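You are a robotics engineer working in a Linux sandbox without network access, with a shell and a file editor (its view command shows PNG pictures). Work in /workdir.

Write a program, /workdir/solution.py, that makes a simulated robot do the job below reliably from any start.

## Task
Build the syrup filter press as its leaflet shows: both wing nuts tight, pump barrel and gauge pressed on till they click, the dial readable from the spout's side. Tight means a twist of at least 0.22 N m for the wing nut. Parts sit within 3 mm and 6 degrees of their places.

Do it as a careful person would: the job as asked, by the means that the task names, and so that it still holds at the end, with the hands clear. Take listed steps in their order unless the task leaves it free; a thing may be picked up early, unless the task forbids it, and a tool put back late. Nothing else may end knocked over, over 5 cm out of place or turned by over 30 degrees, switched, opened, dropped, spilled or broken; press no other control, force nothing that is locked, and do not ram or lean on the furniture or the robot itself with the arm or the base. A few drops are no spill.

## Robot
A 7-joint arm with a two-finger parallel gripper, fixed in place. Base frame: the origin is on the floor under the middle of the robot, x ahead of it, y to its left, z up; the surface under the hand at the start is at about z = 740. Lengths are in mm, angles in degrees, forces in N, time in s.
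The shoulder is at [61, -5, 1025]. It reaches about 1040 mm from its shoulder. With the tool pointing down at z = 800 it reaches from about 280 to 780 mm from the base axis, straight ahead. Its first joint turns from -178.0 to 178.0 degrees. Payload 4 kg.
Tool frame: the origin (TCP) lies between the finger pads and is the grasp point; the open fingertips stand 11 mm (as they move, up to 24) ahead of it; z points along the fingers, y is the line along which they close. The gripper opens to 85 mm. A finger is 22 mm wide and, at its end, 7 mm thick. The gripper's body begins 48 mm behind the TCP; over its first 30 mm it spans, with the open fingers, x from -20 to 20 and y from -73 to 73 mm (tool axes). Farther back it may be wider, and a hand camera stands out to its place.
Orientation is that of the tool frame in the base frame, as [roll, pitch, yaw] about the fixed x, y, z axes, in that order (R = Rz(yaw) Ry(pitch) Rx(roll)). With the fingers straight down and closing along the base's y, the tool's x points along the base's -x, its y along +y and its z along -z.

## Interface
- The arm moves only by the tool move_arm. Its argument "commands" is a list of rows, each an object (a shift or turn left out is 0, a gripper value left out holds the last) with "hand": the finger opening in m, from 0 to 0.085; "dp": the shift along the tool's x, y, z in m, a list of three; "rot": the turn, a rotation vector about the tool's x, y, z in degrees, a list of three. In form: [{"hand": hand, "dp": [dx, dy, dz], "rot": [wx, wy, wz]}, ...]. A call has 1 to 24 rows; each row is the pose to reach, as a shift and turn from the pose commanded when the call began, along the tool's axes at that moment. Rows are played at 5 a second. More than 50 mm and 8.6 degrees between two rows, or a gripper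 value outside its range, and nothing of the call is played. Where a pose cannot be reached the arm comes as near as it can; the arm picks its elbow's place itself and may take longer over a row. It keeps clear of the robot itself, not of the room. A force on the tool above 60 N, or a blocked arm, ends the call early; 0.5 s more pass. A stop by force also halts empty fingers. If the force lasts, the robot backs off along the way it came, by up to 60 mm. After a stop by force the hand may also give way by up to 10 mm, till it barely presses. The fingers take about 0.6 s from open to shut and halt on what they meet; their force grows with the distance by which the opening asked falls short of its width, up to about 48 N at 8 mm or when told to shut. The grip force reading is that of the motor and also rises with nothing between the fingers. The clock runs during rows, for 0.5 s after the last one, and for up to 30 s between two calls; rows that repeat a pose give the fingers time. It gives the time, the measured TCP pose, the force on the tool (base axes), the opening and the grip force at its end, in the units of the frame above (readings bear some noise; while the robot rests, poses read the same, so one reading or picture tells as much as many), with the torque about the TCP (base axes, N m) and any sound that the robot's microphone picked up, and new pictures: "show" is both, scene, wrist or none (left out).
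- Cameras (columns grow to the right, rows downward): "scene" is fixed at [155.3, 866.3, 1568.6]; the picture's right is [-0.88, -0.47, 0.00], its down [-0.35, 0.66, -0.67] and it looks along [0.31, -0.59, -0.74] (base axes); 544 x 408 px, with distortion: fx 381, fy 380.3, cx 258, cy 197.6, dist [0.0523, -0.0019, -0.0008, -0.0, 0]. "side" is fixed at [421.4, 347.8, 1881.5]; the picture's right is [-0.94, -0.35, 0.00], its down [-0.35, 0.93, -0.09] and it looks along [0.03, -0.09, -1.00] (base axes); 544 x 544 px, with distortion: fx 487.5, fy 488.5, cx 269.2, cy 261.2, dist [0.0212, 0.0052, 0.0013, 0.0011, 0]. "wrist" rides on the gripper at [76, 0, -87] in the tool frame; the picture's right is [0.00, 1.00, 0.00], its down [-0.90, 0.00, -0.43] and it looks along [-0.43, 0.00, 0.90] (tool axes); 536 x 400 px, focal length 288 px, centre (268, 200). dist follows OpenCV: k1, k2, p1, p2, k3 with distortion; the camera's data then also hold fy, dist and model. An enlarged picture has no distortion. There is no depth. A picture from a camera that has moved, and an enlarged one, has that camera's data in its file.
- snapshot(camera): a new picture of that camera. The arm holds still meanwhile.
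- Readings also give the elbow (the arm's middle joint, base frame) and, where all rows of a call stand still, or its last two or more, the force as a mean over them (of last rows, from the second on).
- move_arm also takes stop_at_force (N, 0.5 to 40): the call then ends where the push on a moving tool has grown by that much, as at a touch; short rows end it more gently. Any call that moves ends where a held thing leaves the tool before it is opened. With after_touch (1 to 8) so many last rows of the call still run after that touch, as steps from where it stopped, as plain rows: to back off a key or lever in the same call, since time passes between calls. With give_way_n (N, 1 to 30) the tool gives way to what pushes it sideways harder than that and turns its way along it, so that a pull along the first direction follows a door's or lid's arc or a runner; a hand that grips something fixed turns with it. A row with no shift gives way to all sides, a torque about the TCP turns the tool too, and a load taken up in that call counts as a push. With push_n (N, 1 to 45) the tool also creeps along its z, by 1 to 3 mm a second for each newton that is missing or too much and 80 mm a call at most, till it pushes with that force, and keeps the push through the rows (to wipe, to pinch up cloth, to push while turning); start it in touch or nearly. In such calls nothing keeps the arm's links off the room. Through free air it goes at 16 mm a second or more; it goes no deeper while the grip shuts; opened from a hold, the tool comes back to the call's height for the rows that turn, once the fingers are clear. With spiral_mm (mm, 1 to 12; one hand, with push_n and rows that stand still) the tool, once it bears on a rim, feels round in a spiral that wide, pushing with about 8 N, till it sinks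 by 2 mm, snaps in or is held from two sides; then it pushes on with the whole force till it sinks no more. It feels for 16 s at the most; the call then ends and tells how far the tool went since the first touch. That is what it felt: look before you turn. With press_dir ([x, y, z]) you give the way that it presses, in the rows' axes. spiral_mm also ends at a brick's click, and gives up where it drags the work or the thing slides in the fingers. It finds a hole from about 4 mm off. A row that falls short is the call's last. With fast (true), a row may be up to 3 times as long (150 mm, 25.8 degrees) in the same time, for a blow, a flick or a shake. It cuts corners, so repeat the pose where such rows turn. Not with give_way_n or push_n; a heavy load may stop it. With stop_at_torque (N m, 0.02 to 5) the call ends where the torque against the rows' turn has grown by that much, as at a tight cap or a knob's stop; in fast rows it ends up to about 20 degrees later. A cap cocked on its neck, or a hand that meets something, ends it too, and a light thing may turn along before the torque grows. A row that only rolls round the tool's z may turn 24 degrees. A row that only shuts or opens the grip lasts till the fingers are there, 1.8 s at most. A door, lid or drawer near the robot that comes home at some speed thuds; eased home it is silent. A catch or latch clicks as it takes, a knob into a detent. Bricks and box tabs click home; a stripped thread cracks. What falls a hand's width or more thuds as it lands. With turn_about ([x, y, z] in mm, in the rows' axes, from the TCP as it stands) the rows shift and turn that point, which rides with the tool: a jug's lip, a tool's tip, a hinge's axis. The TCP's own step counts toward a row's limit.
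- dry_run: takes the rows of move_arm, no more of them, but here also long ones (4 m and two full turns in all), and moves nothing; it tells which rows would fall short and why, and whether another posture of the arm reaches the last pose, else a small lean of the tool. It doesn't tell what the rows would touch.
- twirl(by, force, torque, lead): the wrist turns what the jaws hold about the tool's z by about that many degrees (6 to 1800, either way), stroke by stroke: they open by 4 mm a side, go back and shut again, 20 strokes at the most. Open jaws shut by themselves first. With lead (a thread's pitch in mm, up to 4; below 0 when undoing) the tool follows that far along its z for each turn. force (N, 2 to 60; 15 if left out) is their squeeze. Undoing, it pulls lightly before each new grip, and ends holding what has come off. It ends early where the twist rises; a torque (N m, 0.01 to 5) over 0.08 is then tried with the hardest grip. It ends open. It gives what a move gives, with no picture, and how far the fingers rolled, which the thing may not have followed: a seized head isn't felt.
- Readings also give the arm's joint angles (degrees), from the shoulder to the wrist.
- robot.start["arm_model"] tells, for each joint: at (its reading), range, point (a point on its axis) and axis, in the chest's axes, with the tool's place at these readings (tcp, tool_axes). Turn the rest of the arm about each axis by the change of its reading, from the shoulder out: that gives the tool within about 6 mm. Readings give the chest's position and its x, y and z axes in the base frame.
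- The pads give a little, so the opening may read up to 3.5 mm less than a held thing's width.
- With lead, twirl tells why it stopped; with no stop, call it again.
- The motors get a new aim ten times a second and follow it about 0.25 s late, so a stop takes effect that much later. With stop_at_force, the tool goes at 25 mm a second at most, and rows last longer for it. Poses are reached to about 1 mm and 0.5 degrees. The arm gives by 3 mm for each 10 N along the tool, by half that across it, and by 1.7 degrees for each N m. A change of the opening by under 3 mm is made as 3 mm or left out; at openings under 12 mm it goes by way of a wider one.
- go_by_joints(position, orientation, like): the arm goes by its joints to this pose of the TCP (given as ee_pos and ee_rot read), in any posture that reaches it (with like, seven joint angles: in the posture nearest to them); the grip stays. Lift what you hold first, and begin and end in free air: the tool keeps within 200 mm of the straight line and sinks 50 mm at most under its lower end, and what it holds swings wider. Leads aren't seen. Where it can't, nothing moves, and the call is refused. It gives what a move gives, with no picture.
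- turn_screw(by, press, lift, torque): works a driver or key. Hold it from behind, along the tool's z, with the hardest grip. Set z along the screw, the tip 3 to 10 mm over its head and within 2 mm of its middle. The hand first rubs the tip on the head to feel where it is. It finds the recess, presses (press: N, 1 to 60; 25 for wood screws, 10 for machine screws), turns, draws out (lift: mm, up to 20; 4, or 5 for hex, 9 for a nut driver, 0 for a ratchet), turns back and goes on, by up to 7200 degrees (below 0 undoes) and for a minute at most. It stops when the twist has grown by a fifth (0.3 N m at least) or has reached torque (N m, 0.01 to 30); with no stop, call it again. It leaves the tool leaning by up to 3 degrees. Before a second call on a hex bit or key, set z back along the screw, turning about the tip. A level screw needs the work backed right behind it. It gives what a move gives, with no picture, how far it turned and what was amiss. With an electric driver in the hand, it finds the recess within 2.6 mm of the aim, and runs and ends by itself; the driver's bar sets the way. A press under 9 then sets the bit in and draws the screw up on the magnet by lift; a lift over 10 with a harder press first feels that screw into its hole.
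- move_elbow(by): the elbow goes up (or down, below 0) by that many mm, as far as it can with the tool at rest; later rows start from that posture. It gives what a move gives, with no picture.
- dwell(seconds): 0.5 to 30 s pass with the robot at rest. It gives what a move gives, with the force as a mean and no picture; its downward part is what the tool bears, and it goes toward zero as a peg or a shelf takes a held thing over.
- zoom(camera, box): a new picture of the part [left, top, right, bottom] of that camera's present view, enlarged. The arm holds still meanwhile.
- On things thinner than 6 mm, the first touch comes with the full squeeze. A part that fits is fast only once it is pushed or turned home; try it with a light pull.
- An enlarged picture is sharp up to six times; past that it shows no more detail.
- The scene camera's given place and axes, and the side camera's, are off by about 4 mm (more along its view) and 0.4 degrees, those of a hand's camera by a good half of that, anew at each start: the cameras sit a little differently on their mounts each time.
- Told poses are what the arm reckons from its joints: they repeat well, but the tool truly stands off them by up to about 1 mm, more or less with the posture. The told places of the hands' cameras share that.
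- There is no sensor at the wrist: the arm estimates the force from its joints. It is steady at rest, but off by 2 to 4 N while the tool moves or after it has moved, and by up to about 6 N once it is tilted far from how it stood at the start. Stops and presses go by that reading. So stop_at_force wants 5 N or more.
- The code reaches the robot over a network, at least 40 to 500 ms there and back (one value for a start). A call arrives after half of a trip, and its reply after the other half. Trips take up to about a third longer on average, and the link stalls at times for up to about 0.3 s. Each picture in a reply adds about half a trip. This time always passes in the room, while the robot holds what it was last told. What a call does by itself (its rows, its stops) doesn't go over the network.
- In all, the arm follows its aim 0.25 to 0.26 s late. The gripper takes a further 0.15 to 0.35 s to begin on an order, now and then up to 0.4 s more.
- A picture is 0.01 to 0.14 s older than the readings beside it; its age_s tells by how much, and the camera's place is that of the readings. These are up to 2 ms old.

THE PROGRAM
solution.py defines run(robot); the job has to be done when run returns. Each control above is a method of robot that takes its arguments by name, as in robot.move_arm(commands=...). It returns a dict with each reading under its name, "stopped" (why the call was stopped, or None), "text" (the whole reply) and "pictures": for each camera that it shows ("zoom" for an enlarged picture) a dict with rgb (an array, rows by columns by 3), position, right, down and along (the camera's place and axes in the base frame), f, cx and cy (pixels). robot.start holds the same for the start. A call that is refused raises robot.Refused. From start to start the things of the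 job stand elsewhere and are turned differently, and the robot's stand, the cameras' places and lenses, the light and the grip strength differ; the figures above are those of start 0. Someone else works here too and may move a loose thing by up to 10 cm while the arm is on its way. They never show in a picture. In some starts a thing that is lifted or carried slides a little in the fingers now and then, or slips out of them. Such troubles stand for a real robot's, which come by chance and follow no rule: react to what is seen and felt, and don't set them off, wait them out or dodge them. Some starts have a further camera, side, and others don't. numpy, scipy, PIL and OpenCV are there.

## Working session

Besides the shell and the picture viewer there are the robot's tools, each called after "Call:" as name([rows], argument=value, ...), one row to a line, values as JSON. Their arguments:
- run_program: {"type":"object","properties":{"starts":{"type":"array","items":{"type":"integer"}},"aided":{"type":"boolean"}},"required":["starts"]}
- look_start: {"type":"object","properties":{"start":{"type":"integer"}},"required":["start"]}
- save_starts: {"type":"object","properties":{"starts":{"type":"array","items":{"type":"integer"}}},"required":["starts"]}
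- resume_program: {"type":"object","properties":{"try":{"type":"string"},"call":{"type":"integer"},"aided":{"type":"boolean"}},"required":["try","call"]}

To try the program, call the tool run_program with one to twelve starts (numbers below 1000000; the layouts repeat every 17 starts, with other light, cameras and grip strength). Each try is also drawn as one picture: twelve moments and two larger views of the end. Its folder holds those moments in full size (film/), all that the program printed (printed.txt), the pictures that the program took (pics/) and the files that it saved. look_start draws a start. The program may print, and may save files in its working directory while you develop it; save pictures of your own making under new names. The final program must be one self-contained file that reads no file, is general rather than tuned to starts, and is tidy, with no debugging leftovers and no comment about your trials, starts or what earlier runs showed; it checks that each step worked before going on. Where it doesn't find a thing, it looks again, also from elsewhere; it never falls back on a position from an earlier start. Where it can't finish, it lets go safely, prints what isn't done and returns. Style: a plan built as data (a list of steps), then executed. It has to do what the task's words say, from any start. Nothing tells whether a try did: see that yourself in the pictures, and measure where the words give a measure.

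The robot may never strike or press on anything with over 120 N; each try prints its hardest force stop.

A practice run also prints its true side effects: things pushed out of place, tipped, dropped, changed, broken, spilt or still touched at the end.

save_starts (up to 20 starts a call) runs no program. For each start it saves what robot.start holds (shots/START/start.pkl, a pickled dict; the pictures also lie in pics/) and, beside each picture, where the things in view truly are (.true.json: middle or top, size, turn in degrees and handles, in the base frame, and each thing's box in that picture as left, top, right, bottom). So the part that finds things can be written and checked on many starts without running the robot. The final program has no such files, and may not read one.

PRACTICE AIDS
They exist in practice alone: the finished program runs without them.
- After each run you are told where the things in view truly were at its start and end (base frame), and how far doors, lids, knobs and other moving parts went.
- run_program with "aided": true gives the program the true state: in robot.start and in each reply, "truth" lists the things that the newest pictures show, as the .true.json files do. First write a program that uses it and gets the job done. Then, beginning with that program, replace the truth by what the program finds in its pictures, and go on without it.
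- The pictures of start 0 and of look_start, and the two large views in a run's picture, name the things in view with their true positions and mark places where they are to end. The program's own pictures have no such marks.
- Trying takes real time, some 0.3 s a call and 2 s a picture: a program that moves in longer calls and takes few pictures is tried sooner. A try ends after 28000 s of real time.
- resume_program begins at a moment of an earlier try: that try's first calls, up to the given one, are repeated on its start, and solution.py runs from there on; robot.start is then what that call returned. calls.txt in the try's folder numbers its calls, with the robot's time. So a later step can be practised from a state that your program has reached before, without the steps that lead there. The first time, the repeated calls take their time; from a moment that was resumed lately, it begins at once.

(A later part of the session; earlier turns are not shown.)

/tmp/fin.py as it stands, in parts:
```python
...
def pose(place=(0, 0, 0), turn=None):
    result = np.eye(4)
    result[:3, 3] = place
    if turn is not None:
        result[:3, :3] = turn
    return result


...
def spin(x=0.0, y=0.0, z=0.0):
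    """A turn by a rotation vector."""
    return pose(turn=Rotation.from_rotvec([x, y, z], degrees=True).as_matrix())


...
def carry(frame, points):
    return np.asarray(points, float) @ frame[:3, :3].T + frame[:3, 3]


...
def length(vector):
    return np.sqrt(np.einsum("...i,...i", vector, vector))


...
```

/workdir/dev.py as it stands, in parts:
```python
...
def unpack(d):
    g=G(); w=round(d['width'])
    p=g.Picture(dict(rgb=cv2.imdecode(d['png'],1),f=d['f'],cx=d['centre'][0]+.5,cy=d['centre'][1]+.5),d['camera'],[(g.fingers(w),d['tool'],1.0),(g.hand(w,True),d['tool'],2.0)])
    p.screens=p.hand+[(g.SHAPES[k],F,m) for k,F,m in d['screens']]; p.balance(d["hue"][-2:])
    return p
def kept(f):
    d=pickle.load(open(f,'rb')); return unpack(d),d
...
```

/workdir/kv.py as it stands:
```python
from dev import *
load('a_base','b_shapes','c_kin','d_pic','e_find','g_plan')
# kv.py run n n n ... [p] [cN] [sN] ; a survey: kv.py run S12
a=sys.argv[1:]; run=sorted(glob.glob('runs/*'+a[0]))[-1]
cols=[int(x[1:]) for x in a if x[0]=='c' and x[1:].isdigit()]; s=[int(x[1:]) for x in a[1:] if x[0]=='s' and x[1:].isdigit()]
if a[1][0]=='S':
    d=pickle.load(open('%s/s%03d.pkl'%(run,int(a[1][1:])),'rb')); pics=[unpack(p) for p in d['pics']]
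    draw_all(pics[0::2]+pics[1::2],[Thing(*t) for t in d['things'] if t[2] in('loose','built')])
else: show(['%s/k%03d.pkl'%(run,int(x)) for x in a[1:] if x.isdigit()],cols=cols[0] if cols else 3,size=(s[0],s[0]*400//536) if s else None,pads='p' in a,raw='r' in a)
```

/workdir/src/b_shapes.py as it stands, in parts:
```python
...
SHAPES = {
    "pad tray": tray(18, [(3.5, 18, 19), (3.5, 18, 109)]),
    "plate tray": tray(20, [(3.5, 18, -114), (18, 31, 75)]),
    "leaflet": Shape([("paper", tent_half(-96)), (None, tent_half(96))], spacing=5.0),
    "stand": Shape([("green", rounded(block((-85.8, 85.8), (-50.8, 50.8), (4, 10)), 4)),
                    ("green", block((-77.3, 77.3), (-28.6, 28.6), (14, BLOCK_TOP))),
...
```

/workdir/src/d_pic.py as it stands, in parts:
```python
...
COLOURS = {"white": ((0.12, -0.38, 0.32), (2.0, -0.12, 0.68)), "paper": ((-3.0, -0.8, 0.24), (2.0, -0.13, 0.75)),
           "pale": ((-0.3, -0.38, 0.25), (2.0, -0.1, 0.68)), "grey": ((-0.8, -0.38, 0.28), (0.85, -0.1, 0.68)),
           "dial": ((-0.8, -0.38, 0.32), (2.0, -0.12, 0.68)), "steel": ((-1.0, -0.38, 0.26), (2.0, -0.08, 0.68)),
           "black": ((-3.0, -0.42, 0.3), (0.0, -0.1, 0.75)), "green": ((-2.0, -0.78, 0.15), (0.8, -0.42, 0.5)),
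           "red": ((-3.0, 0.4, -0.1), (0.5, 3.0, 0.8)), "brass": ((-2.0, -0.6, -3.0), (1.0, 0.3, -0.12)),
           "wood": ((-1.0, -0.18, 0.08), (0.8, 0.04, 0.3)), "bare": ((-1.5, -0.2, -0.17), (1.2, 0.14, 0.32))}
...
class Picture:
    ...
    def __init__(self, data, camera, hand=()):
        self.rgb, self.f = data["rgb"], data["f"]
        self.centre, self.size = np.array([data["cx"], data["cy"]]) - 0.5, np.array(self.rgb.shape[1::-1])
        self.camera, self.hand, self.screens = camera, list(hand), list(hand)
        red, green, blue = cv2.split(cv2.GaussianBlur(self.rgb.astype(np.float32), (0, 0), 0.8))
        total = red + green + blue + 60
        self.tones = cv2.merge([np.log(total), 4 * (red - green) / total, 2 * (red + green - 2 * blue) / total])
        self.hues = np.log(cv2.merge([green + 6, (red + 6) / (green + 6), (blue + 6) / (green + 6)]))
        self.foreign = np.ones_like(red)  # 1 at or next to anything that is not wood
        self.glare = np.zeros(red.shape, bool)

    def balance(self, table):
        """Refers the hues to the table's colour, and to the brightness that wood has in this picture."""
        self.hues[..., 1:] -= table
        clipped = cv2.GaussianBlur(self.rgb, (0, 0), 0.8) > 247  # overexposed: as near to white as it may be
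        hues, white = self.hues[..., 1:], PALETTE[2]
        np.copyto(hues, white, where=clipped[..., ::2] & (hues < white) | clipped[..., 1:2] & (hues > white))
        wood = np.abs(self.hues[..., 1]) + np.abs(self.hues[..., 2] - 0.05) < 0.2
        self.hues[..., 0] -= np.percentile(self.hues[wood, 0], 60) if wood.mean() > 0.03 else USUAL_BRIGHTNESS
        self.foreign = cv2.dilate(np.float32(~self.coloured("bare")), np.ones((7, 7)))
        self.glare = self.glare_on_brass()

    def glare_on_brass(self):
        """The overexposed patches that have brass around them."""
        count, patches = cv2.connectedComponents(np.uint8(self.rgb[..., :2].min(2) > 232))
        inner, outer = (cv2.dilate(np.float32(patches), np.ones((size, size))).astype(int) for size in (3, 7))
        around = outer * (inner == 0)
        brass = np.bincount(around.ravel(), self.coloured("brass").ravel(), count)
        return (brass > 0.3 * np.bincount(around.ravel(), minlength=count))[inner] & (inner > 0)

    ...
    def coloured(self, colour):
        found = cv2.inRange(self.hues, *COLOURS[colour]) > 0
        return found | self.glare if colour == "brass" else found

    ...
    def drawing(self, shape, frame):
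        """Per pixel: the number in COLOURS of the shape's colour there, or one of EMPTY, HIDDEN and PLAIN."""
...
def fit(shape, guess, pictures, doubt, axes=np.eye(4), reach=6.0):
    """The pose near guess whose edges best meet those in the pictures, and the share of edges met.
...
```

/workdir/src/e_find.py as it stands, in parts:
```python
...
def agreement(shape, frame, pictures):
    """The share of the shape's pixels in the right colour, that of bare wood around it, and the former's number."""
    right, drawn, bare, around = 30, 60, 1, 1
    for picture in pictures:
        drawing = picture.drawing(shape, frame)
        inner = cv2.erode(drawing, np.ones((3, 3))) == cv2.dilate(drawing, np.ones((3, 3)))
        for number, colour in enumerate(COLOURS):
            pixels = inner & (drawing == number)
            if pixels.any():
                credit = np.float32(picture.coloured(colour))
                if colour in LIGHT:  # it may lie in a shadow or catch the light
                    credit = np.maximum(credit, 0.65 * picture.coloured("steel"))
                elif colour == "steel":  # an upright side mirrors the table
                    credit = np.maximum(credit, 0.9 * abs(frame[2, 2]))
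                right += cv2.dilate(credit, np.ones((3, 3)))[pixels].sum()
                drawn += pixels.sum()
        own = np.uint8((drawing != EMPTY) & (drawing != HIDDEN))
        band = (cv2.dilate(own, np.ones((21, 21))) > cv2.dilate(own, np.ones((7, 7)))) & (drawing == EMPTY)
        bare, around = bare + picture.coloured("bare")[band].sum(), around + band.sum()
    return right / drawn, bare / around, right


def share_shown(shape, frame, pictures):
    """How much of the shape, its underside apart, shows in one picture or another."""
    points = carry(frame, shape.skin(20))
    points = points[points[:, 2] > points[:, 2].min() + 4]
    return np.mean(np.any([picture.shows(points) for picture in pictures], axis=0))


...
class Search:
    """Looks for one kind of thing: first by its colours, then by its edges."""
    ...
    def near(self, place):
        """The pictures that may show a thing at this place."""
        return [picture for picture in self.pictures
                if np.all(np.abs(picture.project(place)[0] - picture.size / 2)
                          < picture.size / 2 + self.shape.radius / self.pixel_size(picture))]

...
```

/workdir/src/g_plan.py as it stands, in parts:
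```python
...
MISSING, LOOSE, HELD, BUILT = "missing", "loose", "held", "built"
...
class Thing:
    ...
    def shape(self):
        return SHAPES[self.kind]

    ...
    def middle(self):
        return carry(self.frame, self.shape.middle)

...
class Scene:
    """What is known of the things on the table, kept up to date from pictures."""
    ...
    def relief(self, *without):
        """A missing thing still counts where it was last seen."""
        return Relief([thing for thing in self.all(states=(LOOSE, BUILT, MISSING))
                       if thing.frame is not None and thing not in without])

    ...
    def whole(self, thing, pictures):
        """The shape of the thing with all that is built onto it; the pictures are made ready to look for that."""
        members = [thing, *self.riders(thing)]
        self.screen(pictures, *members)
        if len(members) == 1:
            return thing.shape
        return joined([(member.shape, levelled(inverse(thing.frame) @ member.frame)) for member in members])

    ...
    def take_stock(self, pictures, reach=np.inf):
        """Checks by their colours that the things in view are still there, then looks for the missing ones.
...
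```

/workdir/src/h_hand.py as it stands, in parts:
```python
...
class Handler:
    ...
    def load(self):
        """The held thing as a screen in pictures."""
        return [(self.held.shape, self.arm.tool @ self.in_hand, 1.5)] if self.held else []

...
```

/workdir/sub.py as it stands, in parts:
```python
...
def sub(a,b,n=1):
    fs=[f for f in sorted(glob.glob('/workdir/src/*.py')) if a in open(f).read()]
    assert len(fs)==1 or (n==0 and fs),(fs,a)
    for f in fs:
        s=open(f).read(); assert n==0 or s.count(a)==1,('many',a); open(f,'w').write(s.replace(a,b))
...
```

View /workdir/v/m.png

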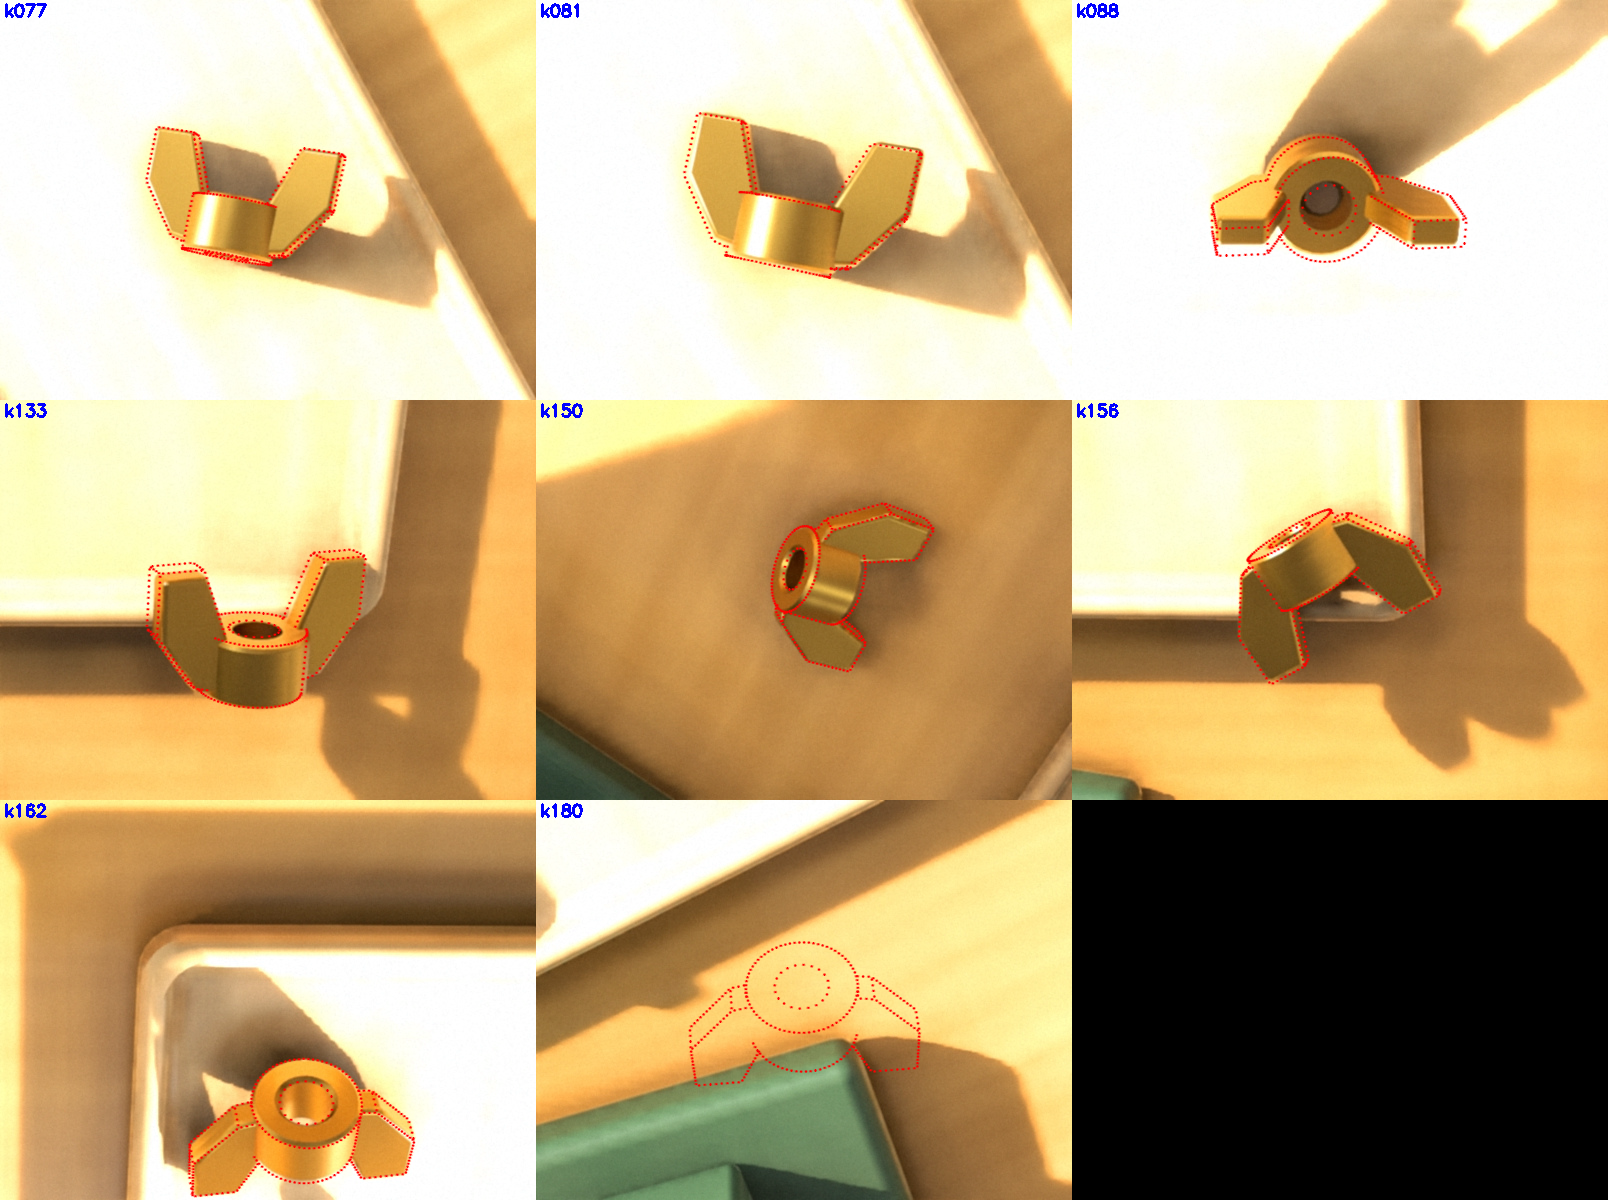

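```bash
cd /workdir && cat t_find.py; cat /tmp/t23.py | head -30; grep -n "def unpack" -A12 dev.py; head -30 runs/034_start1000/log.txt | cut -c1-100; export OMP_NUM_THREADS=1; python3 kv.py 034_start1000 S1
```

```text
from dev import *
load('a_base','b_shapes','c_kin','d_pic','e_find','g_plan')
D=datasets(); cal=pickle.load(open('cal.pkl','rb'))
NM=dict(NAMES); NM.update({'press plate tray':'plate tray','filter pad tray':'pad tray'})
MER={}
def log(*a):
    if a[0]=='search' and len(a)>3: MER[tuple(a[3][:2].round(2))]=a[2]
def keep(*a): pass
def mk(p,st):
    q=told(p,cal.get(st,np.eye(4))); q.hand=[(fingers(85),p['tool'],1.0),(hand(85,True),p['tool'],2.0)]; q.screens=list(q.hand); return q
def survey(st):
    d=data(D[st]); pics=[mk(p,st) for p in d['pics'] if p['tag']=='survey']
    hue=table_hue(pics)
    for p in pics: p.balance(hue)
    return d,pics,hue
if __name__=='__main__':
  for st in map(int,sys.argv[1:]):
    d,pics,hue=survey(st); out='%d %s'%(st,hue); T0=time.time()
    sc=Scene(); sc.take_stock(pics)
    for t in sc.things:
        k=t.kind
        if t.state==MISSING: out+='\n  %s NONE'%k; continue
        F=t.frame; m=MER[tuple(F[:2,3].round(2))]
        tr=[u for u in d['truth'] if NM[u['name']]==k]
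        if not tr: continue
        u=min(tr,key=lambda u:length(u['centre']-t.middle))
        e=t.middle-u['centre']; ye=wrap(heading(F[:3,0])-u['yaw']); ye=ye if k in('stand','head','pad tray','plate tray','leaflet','barrel') and u['tilt']+(k!='barrel')*90>60 else 0 if k in('gauge','plunger','barrel') else wrap(2*ye)/2
        bad=length(e[:2])>6 or abs(e[2])>6 or abs(ye)>6 or abs(t.tilt-u['tilt'])>6 or m<.25
        if bad or len(sys.argv)==2: out+='\n  %-10s m%.2f d%s yaw %.0f tilt %.0f/%d'%(k,m,(t.middle-u['centre']).round(1),wrap(heading(F[:3,0])-u['yaw']),t.tilt,u['tilt'])
    if len(sys.argv)==2: draw_all(pics[0::2]+pics[1::2],sc.all())
    print(out,'total %.0f'%(time.time()-T0))
exec(open('/tmp/t15.py').read().split("if __name__")[0])
exec(open('/tmp/t19.py').read().split("if __name__")[0])
d=pickle.load(open('runs/027_start99/s001.pkl','rb')); pics=[raw(q) for q in d['pics']]
h=table_hue(pics); print(h)
for p in pics: p.balance(h)
Scene().take_stock(pics)
for n in (155,163,171,179,187):
    p,k=kept('runs/027_start100/k%03d.pkl'%n); sc=Scene(); sc.stand.frame=levelled(k['frame']); sc.stand.state=LOOSE
    if n==155: sc.stand.frame=pose((384,422,740))@spin(z=-40)
    p.hand=p.screens; sc.measure(sc.stand,[p],[3,3,1,.2,.2,2]); print('   ->',sc.stand.frame[:3,3],heading(sc.stand.frame[:3,0]))
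48:def unpack(d):
49-    g=G(); w=round(d['width'])
50-    p=g.Picture(dict(rgb=cv2.imdecode(d['png'],1),f=d['f'],cx=d['centre'][0]+.5,cy=d['centre'][1]+.5),d['camera'],[(g.fingers(w),d['tool'],1.0),(g.hand(w,True),d['tool'],2.0)])
51-    p.screens=p.hand+[(g.SHAPES[k],F,m) for k,F,m in d['screens']]; p.balance(d["hue"][-2:])
52-    return p
53-def kept(f):
54-    d=pickle.load(open(f,'rb')); return unpack(d),d
55-def show(files,cols=3,size=None,pads=False,raw=False):
56-    g=G(); ims=[]
57-    for f in files:
58-        p,d=kept(f); im=overlay(p,[(g.SHAPES[d['kind']],d['frame'],(255,0,0))] if d['kind'] and not raw else [])
59-        if pads: p.screens=[]; p.rgb=im; im=overlay(p,[(g.finger_pads(d['width']),d['tool'],(0,255,0))])
60-        cv2.putText(im,f[-8:-4],(4,16),0,.55,(0,0,255),2); ims.append(im)
    3 mount [74.0 1.3 -87.4] [-19.9 -20.1 88.3]
   28 search stand 0.51 [510.1 178.3 741.2] 0.09
   28 search pad 0.69 [477.1 597.4 757.6] 1.45
   28 search pad 0.56 [477.6 420.5 761.6] 2.44
   28 search pad 0.63 [478.5 333.2 761.5] 4.02
   28 search pad 0.64 [477.4 508.4 762.7] 6.21
   28 search leaflet 0.59 [788.7 214.3 740.1] 0.03
   28 search head 0.57 [477.7 -60.9 759.2] 2.30
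   28 search waffle 0.45 [477.5 -181.3 758.0] 1.73
   28 search frame 0.52 [478.2 26.6 758.7] 3.28
   28 search frame 0.50 [607.0 -244.4 758.3] 9.15
   28 search plunger 0.53 [687.8 -59.1 741.0] 0.18
   28 search barrel 0.46 [618.9 -71.3 760.2] 96.56
   28 search gauge 0.53 [588.1 -14.6 747.4] 11.98
   28 search nut 0.32 [610.9 479.9 758.3] 81.22
   28 search nut 0.32 [610.9 479.9 758.3] 81.22
   28 search pad tray 0.09 [520.9 462.8 739.8] 0.02
   28 search plate tray 0.16 [519.1 -105.5 740.6] 0.03
   28 search nut 0.32 [610.9 479.9 758.3] 81.22
   28 search nut 0.20 [609.7 355.5 745.6] 4.42
   28 search pad tray 0.09 [520.9 462.8 740.2] 0.01
   28 search plate tray 0.16 [519.1 -105.5 740.6] 0.03
   28 stock s1 ['nut', 'pad tray']
   81 search nut 0.11 [605.1 346.0 756.4] 50.49
   81 search pad tray 0.07 [520.2 466.6 739.8] 0.00
   81 search nut 0.11 [605.1 346.0 756.4] 50.49
   81 search pad tray 0.07 [520.2 466.6 739.8] 0.00
   81 stock s2 ['nut', 'pad tray']
  127 search nut 0.16 [608.4 354.9 748.0] 1.23
  127 search pad tray 0.08 [519.2 465.4 739.5] 0.05
```

View /workdir/v/m.png

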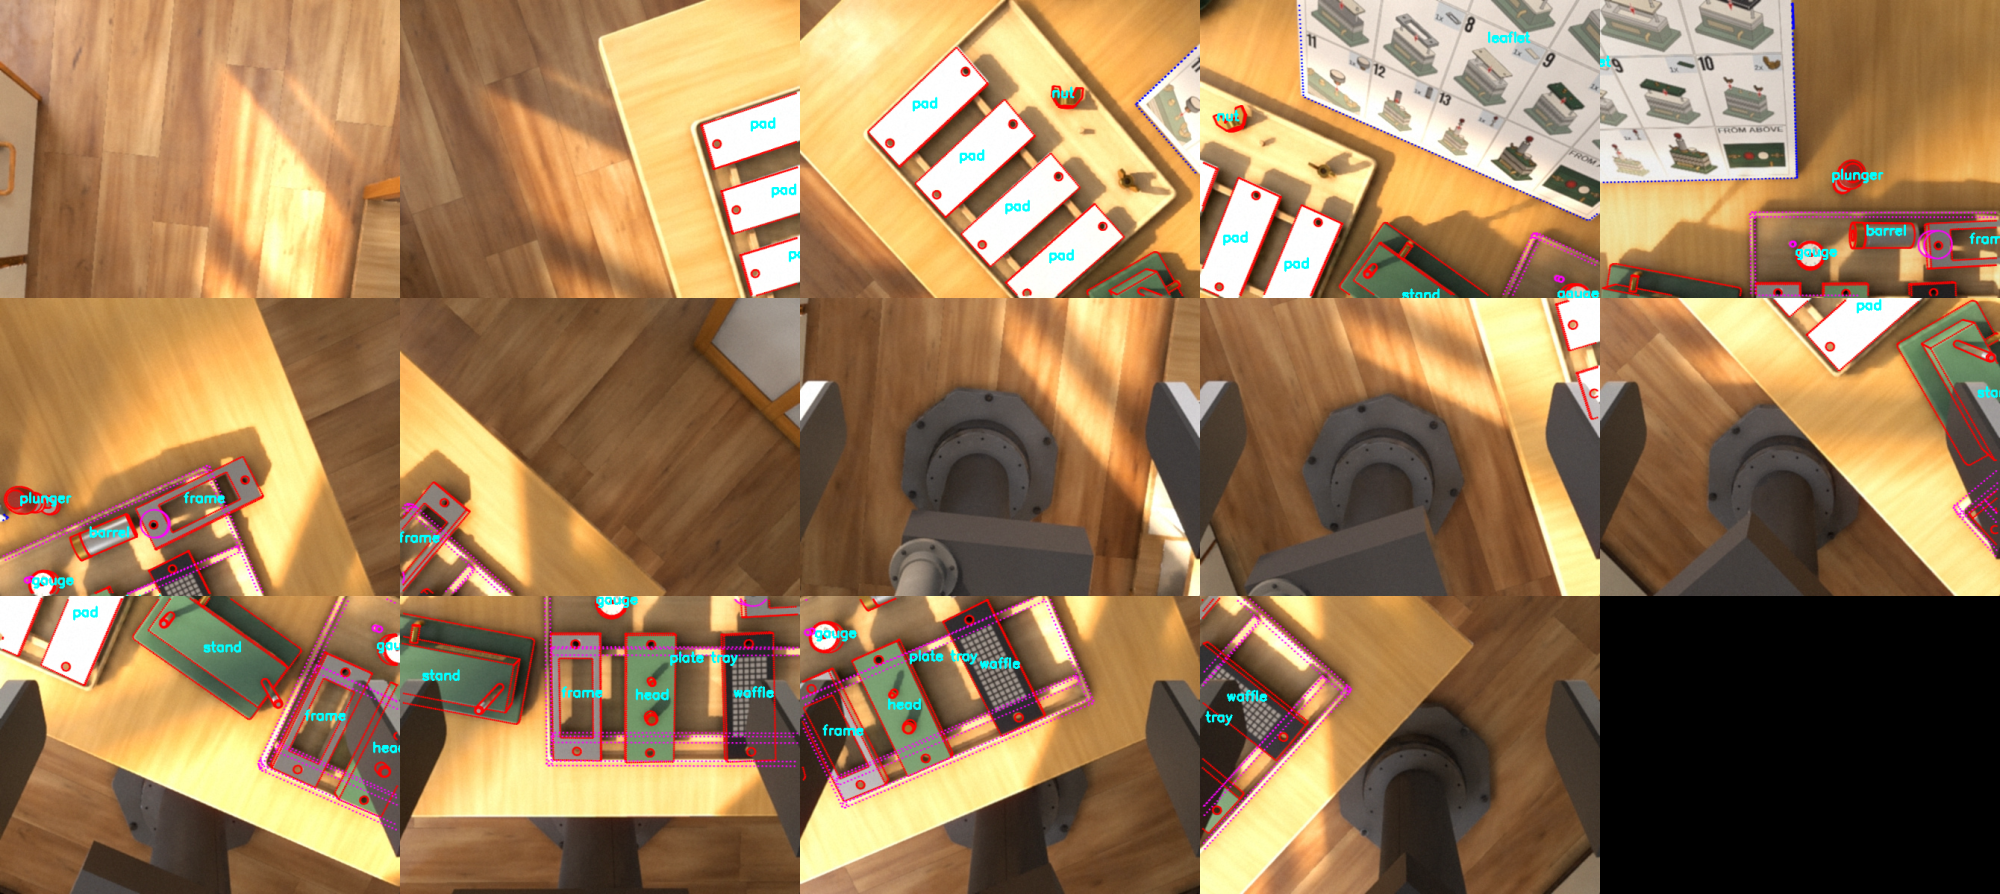

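```bash
cd /workdir && cat /tmp/t15.py | head -20; cat /tmp/t19.py | head -12; cat > /tmp/t30.py <<'E'
exec(open('/tmp/t15.py').read().split("if __name__")[0])
exec(open('/tmp/t19.py').read().split("if __name__")[0])
d=pickle.load(open('runs/034_start1000/s001.pkl','rb')); pics=[unpack(q) for q in d['pics']]
sc=Scene()
for t,(k,F,s) in zip(sc.things,d['things']): t.frame,t.state=F,s
for kind,F in (('pad tray',pose((520,465,740))@spin(z=-90)),('plate tray',pose((520,-105,740))@spin(z=-90)),('nut',pose((608,355,746))@spin(z=-90))):
    t=[t for t in sc.things if t.kind==kind][-1]
    S=Search(kind,sc.whole(t,pics),pics,sc.relief(t)); ps=S.near(carry(F,t.shape.middle))
    F2,e=fit(t.shape,F,ps,[2,2,.5,.1,.1,2]); print(kind,e,agreement(t.shape,F2,ps),share_shown(t.shape,F2,ps))
    for p in ps:
        dr=p.drawing(t.shape,F2); m=dr==list(COLOURS).index('wood' if 'tray' in kind else 'brass')
        if m.sum()>50: print('   ',m.sum(),np.percentile(p.hues[m],[10,50,90],axis=0).round(2).T.tolist(),(p.rgb[m]>247).mean(0).round(2))
for n in (77,81,88,133):
    p,k=kept('runs/034_start1000/k%03d.pkl'%n); print(n,agreement(SHAPES['nut'],k['frame'],[p]),fit(SHAPES['nut'],k['frame'],[p],[1,1,1,1,1,1])[1])
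E
export OMP_NUM_THREADS=1; PYTHONPATH=. python3 /tmp/t30.py
```

```text
import os,sys; os.chdir('/workdir'); sys.path.insert(0,'/workdir')
from dev import *
load('a_base','b_shapes','c_kin','d_pic','e_find','g_plan')
def log(*a): print(*[np.round(x,2) if not isinstance(x,str) else x for x in a])
def keep(*a): pass
def scene_of(run,s):
    d=pickle.load(open('runs/%s/s%03d.pkl'%(run,s),'rb'))
    pics=[unpack(q) for q in d['pics']]
    sc=Scene()
    for t,(k,F,st) in zip(sc.things,d['things']): t.frame,t.state=F,st
    return sc,pics
if __name__=='__main__':
  for run,s,P in (('025_start81',1,(608,355,757)),('025_start83',1,(266,719,749)),('025_start85',1,(576,612,755))):
    sc,pics=scene_of(run,s); P=np.array(P,float)
    t=[t for t in sc.things if t.kind=='nut' and t.state==MISSING][0]
    se=Search('nut',sc.whole(t,pics),pics,sc.relief(t))
    leaflet=Relief(sc.all(('leaflet',)))
    def allowed(place): return length((place - sc.stand.middle)[:2]) < 750 and 200 < length(place[:2]) < 1100 and leaflet.height(place, True) < TABLE + 20
    print(run,'allowed',allowed(P))
    found=[]
import os,sys; os.chdir('/workdir'); sys.path.insert(0,'/workdir')
from dev import *
load('a_base','b_shapes','c_kin','d_pic','e_find','g_plan')
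def raw(q):
    w=round(q['width'])
    return Picture(dict(rgb=cv2.imdecode(q['png'],1),f=q['f'],cx=q['centre'][0]+.5,cy=q['centre'][1]+.5),q['camera'],[(fingers(w),q['tool'],1.0),(hand(w,True),q['tool'],2.0)])
def true_hues(d,pics):
    """hue of the bare table, pads and stand from the known layout"""
    things=[Thing(*t) for t in d['things'] if t[1] is not None]
    sc=Scene(); sc.things=things
    rel=Relief(things); g=sc.ground(None)
    pl=np.dstack(np.mgrid[:MAP_SIZE[0]:7,:MAP_SIZE[1]:7]); ok=(g[::7,::7]>0)&(cv2.dilate(rel.coarse,np.ones((41,41)))[::7,::7]<=TABLE)Traceback (most recent call last):
  File "/tmp/t30.py", line 1, in <module>
    exec(open('/tmp/t15.py').read().split("if __name__")[0])
    ~~~~^^^^^^^^^^^^^^^^^^^^^^^^^^^^^^^^^^^^^^^^^^^^^^^^^^^^
  File "<string>", line 2, in <module>
  File "/workdir/dev.py", line 2, in <module>
    import numpy as np, cv2
ModuleNotFoundError: No module named 'cv2'
```

```bash
cd /workdir && export OMP_NUM_THREADS=1; python3 /tmp/t30.py
```

```text
pad tray 0.42705220665488064 (np.float64(0.6059241964047212), np.float64(0.8412291933418694), np.float32(61245.0)) 0.6666666666666666
    11251 [[-0.49, -0.14, 0.57], [-0.25, -0.1, -0.03], [0.06, 0.16, 0.31]] [0.16 0.06 0.  ]
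    3304 [[-0.06, 0.56, 0.83], [-0.25, -0.13, -0.03], [0.08, 0.18, 0.43]] [0.46 0.23 0.02]
    53093 [[-0.62, 0.13, 0.5], [-0.25, -0.12, -0.04], [0.05, 0.15, 0.2]] [0.45 0.05 0.  ]
    4946 [[-0.4, 0.02, 0.63], [-0.25, -0.1, -0.03], [0.02, 0.15, 0.29]] [0.21 0.06 0.  ]
    32120 [[-0.64, 0.28, 0.68], [-0.25, -0.13, -0.03], [0.01, 0.16, 0.24]] [0.45 0.13 0.  ]
    6145 [[-0.53, 0.08, 0.7], [-0.25, -0.1, -0.04], [0.03, 0.14, 0.3]] [0.21 0.09 0.  ]
plate tray 0.36252897636569686 (np.float64(0.8138068250331605), np.float64(0.6534322820037106), np.float32(134978.0)) 0.7945205479452054
    965 [[-0.54, 0.53, 0.72], [-0.25, -0.17, 0.04], [-0.01, 0.17, 0.37]] [0.58 0.23 0.  ]
    7403 [[-0.46, -0.25, 0.02], [-0.1, -0.07, -0.04], [0.08, 0.14, 0.19]] [0. 0. 0.]
    14553 [[-0.41, 0.04, 0.65], [-0.24, -0.08, -0.04], [0.04, 0.14, 0.21]] [0.15 0.05 0.  ]
    24480 [[-0.59, -0.15, 0.42], [-0.12, -0.08, -0.04], [0.08, 0.15, 0.2]] [0. 0. 0.]
    35768 [[-0.39, 0.01, 0.72], [-0.19, -0.09, -0.02], [0.05, 0.16, 0.21]] [0.19 0.01 0.  ]
    23945 [[-0.52, -0.06, 0.58], [-0.25, -0.09, -0.04], [0.09, 0.18, 0.24]] [0.19 0.06 0.  ]
    43470 [[-0.57, -0.05, 0.6], [-0.25, -0.09, -0.02], [0.05, 0.18, 0.24]] [0.21 0.06 0.  ]
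    6414 [[-0.21, 0.22, 1.02], [-0.25, -0.08, 0.02], [0.03, 0.18, 0.29]] [0.29 0.14 0.  ]
    20805 [[-0.5, 0.09, 0.77], [-0.25, -0.07, 0.01], [0.02, 0.16, 0.28]] [0.26 0.12 0.  ]
nut 0.5924987530737875 (np.float64(0.9387755102040817), np.float64(0.28823303947872747), np.float32(598.0)) 1.0
    529 [[-0.66, -0.2, 0.17], [-0.06, 0.03, 0.1], [-0.45, -0.26, 0.03]] [0.05 0.   0.  ]
    412 [[-0.36, -0.08, 0.36], [-0.12, -0.03, 0.03], [-0.29, -0.13, 0.1]] [0.05 0.   0.  ]
77 (np.float64(0.9515366430260047), np.float64(0.3128834355828221), np.float32(13685.0)) 0.6630837734682166
81 (np.float64(0.9326577147200406), np.float64(0.325112432902945), np.float32(18406.0)) 0.7586630620032437
88 (np.float64(0.991763252338648), np.float64(0.2648621720358685), np.float32(16857.0)) 0.5463388287814478
133 (np.float64(0.951068473681539), np.float64(0.5689277899343544), np.float32(18737.0)) 0.5572110232896194
```

```bash
cd /workdir && cat sub.py && cat > /tmp/t31.py <<'E'
exec(open('/tmp/t15.py').read().split("if __name__")[0])
import re
M={}
def log(*a):
    if a[0]=='search' and len(a)>3: M[tuple(a[3][:2].round(2))]=a[2]
for run in sys.argv[1:]:
    d=pickle.load(open('runs/%s/s001.pkl'%run,'rb')); pics=[unpack(q) for q in d['pics']]
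    sc=Scene(); sc.take_stock(pics); out=[]
    for t in sc.things:
        if t.state==MISSING: out.append(t.kind+':NONE'); continue
        old=[Thing(*o).middle for o in d['things'] if o[0]==t.kind and o[1] is not None]
        e=min([length(o-t.middle) for o in old],default=999)
        out.append('%s:%.2f%s'%(t.kind[:7],M.get(tuple(t.frame[:2,3].round(2)),-1),'' if e<8 else '(NEW %s)'%t.middle.round()))
    print(run[4:],' '.join(out),flush=True)
E
python3 - <<'E'
import sys; sys.path.insert(0,'/workdir')
from sub import *
sub("""        self.glare = np.zeros(red.shape, bool)
""","""        self.glare = self.overexposed = np.zeros(red.shape, bool)
""")
sub("""        self.glare = self.glare_on_brass()
""","""        self.glare, self.overexposed = self.glare_on_brass(), clipped.any(2)
""")
sub("""        drawing = picture.drawing(shape, frame)
        inner""","""        drawing, sunlit = picture.drawing(shape, frame), picture.overexposed.copy()
        inner""")
sub("""                credit = np.float32(picture.coloured(colour))
""","""                credit = np.float32(picture.coloured(colour))
                sunlit[credit > 0] = False  # only a glare unlike the shape itself is taken for wood around it
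""")
sub("""                    credit = np.maximum(credit, 0.9 * abs(frame[2, 2]))
""","""                    credit = np.maximum(credit, 0.9 * abs(frame[2, 2]))
                elif colour == "wood":
                    credit = np.maximum(credit, picture.overexposed)
""")
sub("""bare + picture.coloured("bare")[band].sum(), around""","""bare + (picture.coloured("bare") | sunlit)[band].sum(), around""")
E
export OMP_NUM_THREADS=1; (python3 /tmp/t31.py 034_start1000 034_start1014 034_start1060 034_start1046 034_start99 > /tmp/o1 2>&1 &  python3 /tmp/t31.py 034_start1062 034_start1028 034_start1047 034_start1052 034_start1024 > /tmp/o2 2>&1; wait); cat /tmp/o1 /tmp/o2; for s in 1000 1014 1060 1046 99; do awk '/search/{printf "%s:%s ", substr($3,1,5), ($4=="tray"?$5:$4)} /stock/{print ""; exit}' runs/034_start$s/log.txt; done
```

```text
import glob
def sub(a,b,n=1):
    fs=[f for f in sorted(glob.glob('/workdir/src/*.py')) if a in open(f).read()]
    assert len(fs)==1 or (n==0 and fs),(fs,a)
    for f in fs:
        s=open(f).read(); assert n==0 or s.count(a)==1,('many',a); open(f,'w').write(s.replace(a,b))
def cut(a,z,b):
    """replace from a up to (not including) z"""
    fs=[f for f in sorted(glob.glob('/workdir/src/*.py')) if a in open(f).read()]; assert len(fs)==1,(fs,a)
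    s=open(fs[0]).read(); assert s.count(a)==1,('many',a); i=s.index(a); j=s.index(z,i+1) if z else len(s); open(fs[0],'w').write(s[:i]+b+s[j:])
start1000 stand:0.50 pad:0.68 pad:0.56 pad:0.64 pad:0.62 leaflet:0.58 head:0.56 waffle:0.45 frame:0.56 frame:0.51 plunger:0.53 barrel:0.46 gauge:0.53 nut:0.50 nut:0.52(NEW [609. 355. 757.]) pad tra:0.35(NEW [521. 463. 749.]) plate t:0.30
start1014 stand:0.65 pad:0.84 pad:0.80 pad:0.73 pad:0.78 leaflet:0.55 head:0.75 waffle:0.61 frame:0.72 frame:0.53 plunger:0.66 barrel:0.46 gauge:0.58 nut:0.68 nut:0.66 pad tra:0.36 plate t:0.37
start1060 stand:0.56 pad:0.64 pad:0.73 pad:0.71 pad:0.63 leaflet:0.68 head:0.61 waffle:0.66 frame:0.72 frame:0.57 plunger:0.54 barrel:0.49 gauge:0.56 nut:0.66 nut:0.62 pad tra:0.37 plate t:0.34
start1046 stand:0.64 pad:0.82 pad:0.77 pad:0.80 pad:0.73 leaflet:0.46 head:0.68 waffle:0.68 frame:0.66 frame:0.66 plunger:0.66 barrel:0.58 gauge:0.55 nut:0.63 nut:0.65 pad tra:0.33 plate t:0.37
start99 stand:0.63 pad:0.79 pad:0.77 pad:0.70 pad:0.80 leaflet:0.74 head:0.68 waffle:0.63 frame:0.70 frame:0.64 plunger:0.68 barrel:0.40 gauge:0.54 nut:0.65 nut:0.62 pad tra:0.44 plate t:0.37
start1062 stand:0.63 pad:0.81 pad:0.67 pad:0.61 pad:0.62 leaflet:0.60 head:0.56 waffle:0.54 frame:0.58 frame:0.52 plunger:0.50 barrel:0.44 gauge:0.45 nut:0.49 nut:0.45 pad tra:0.38 plate t:0.35
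start1028 stand:0.64 pad:0.74 pad:0.58 pad:0.68 pad:0.70 leaflet:0.79 head:0.58 waffle:0.55 frame:0.64 frame:0.60 plunger:0.57 barrel:0.51 gauge:0.52 nut:0.59 nut:0.51 pad tra:0.34 plate t:0.37
start1047 stand:0.66 pad:0.82 pad:0.77 pad:0.81 pad:0.86 leaflet:0.60 head:0.74 waffle:0.63 frame:0.62 frame:0.71 plunger:0.65 barrel:0.49 gauge:0.62 nut:0.63 nut:0.61 pad tra:0.45 plate t:0.40
start1052 stand:0.62 pad:0.81 pad:0.77 pad:0.80 pad:0.71 leaflet:0.58 head:0.75 waffle:0.62 frame:0.70 frame:0.56 plunger:0.68 barrel:0.55 gauge:0.55 nut:0.55 nut:NONE pad tra:0.34 plate t:0.34
start1024 stand:0.68 pad:0.83 pad:0.86 pad:0.77 pad:0.85 leaflet:0.27 head:0.76 waffle:0.73 frame:0.78 frame:0.75 plunger:0.69 barrel:0.50 gauge:NONE nut:0.64 nut:0.60 pad tra:0.31 plate t:0.32
stand:0.51 pad:0.69 pad:0.56 pad:0.63 pad:0.64 leafl:0.59 head:0.57 waffl:0.45 frame:0.52 frame:0.50 plung:0.53 barre:0.46 gauge:0.53 nut:0.32 nut:0.32 pad:0.09 plate:0.16 nut:0.32 nut:0.20 pad:0.09 plate:0.16 
stand:0.65 pad:0.84 pad:0.80 pad:0.74 pad:0.78 leafl:0.55 head:0.74 waffl:0.60 frame:0.72 frame:0.53 plung:0.67 barre:0.45 gauge:0.58 nut:0.68 nut:0.67 pad:0.36 plate:0.38 
stand:0.57 pad:0.64 pad:0.73 pad:0.71 pad:0.63 leafl:0.68 head:0.61 waffl:0.67 frame:0.72 frame:0.57 plung:0.54 barre:0.48 gauge:0.57 nut:0.68 nut:0.63 pad:0.36 plate:0.34 
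stand:0.64 pad:0.82 pad:0.77 pad:0.80 pad:0.74 leafl:0.46 head:0.68 waffl:0.69 frame:0.67 frame:0.65 plung:0.66 barre:0.59 gauge:0.55 nut:0.64 nut:0.64 pad:0.33 plate:0.37 
stand:0.63 pad:0.78 pad:0.77 pad:0.70 pad:0.80 leafl:0.75 head:0.69 waffl:0.63 frame:0.70 frame:0.64 plung:0.69 barre:0.40 gauge:0.55 nut:0.65 nut:0.63 pad:0.43 plate:0.37 barre:0.41 
```

```bash
cd /workdir && for s in 1052 1024; do echo == $s; awk '$1<140' runs/034_start$s/log.txt | grep -E "stock|nut|gauge" | head -14 | cut -c1-90; done; grep -c "stock s" runs/034_start*/log.txt;  export OMP_NUM_THREADS=1; python3 kv.py 034_start1024 S1
```

```text
== 1052
   28 search gauge 0.53 [521.0 364.6 748.5] 19.61
   28 search nut 0.55 [257.8 706.6 755.6] 90.10
   28 search nut 0.25 [255.9 708.6 759.6] 87.56
   28 search nut 0.25 [255.9 708.6 759.6] 87.56
   28 stock s1 []
== 1024
   35 search gauge 0.64 [514.8 395.8 746.5] 1.51
   35 search nut 0.67 [222.6 811.2 751.5] 94.55
   35 search nut 0.60 [283.7 644.5 747.5] 1.98
   35 stock s1 []
runs/034_start1000/log.txt:8
runs/034_start1014/log.txt:1
runs/034_start1024/log.txt:1
runs/034_start1028/log.txt:1
runs/034_start1041/log.txt:1
runs/034_start1046/log.txt:1
runs/034_start1047/log.txt:1
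runs/034_start1052/log.txt:2
runs/034_start1060/log.txt:1
runs/034_start1062/log.txt:1
runs/034_start99/log.txt:1
```

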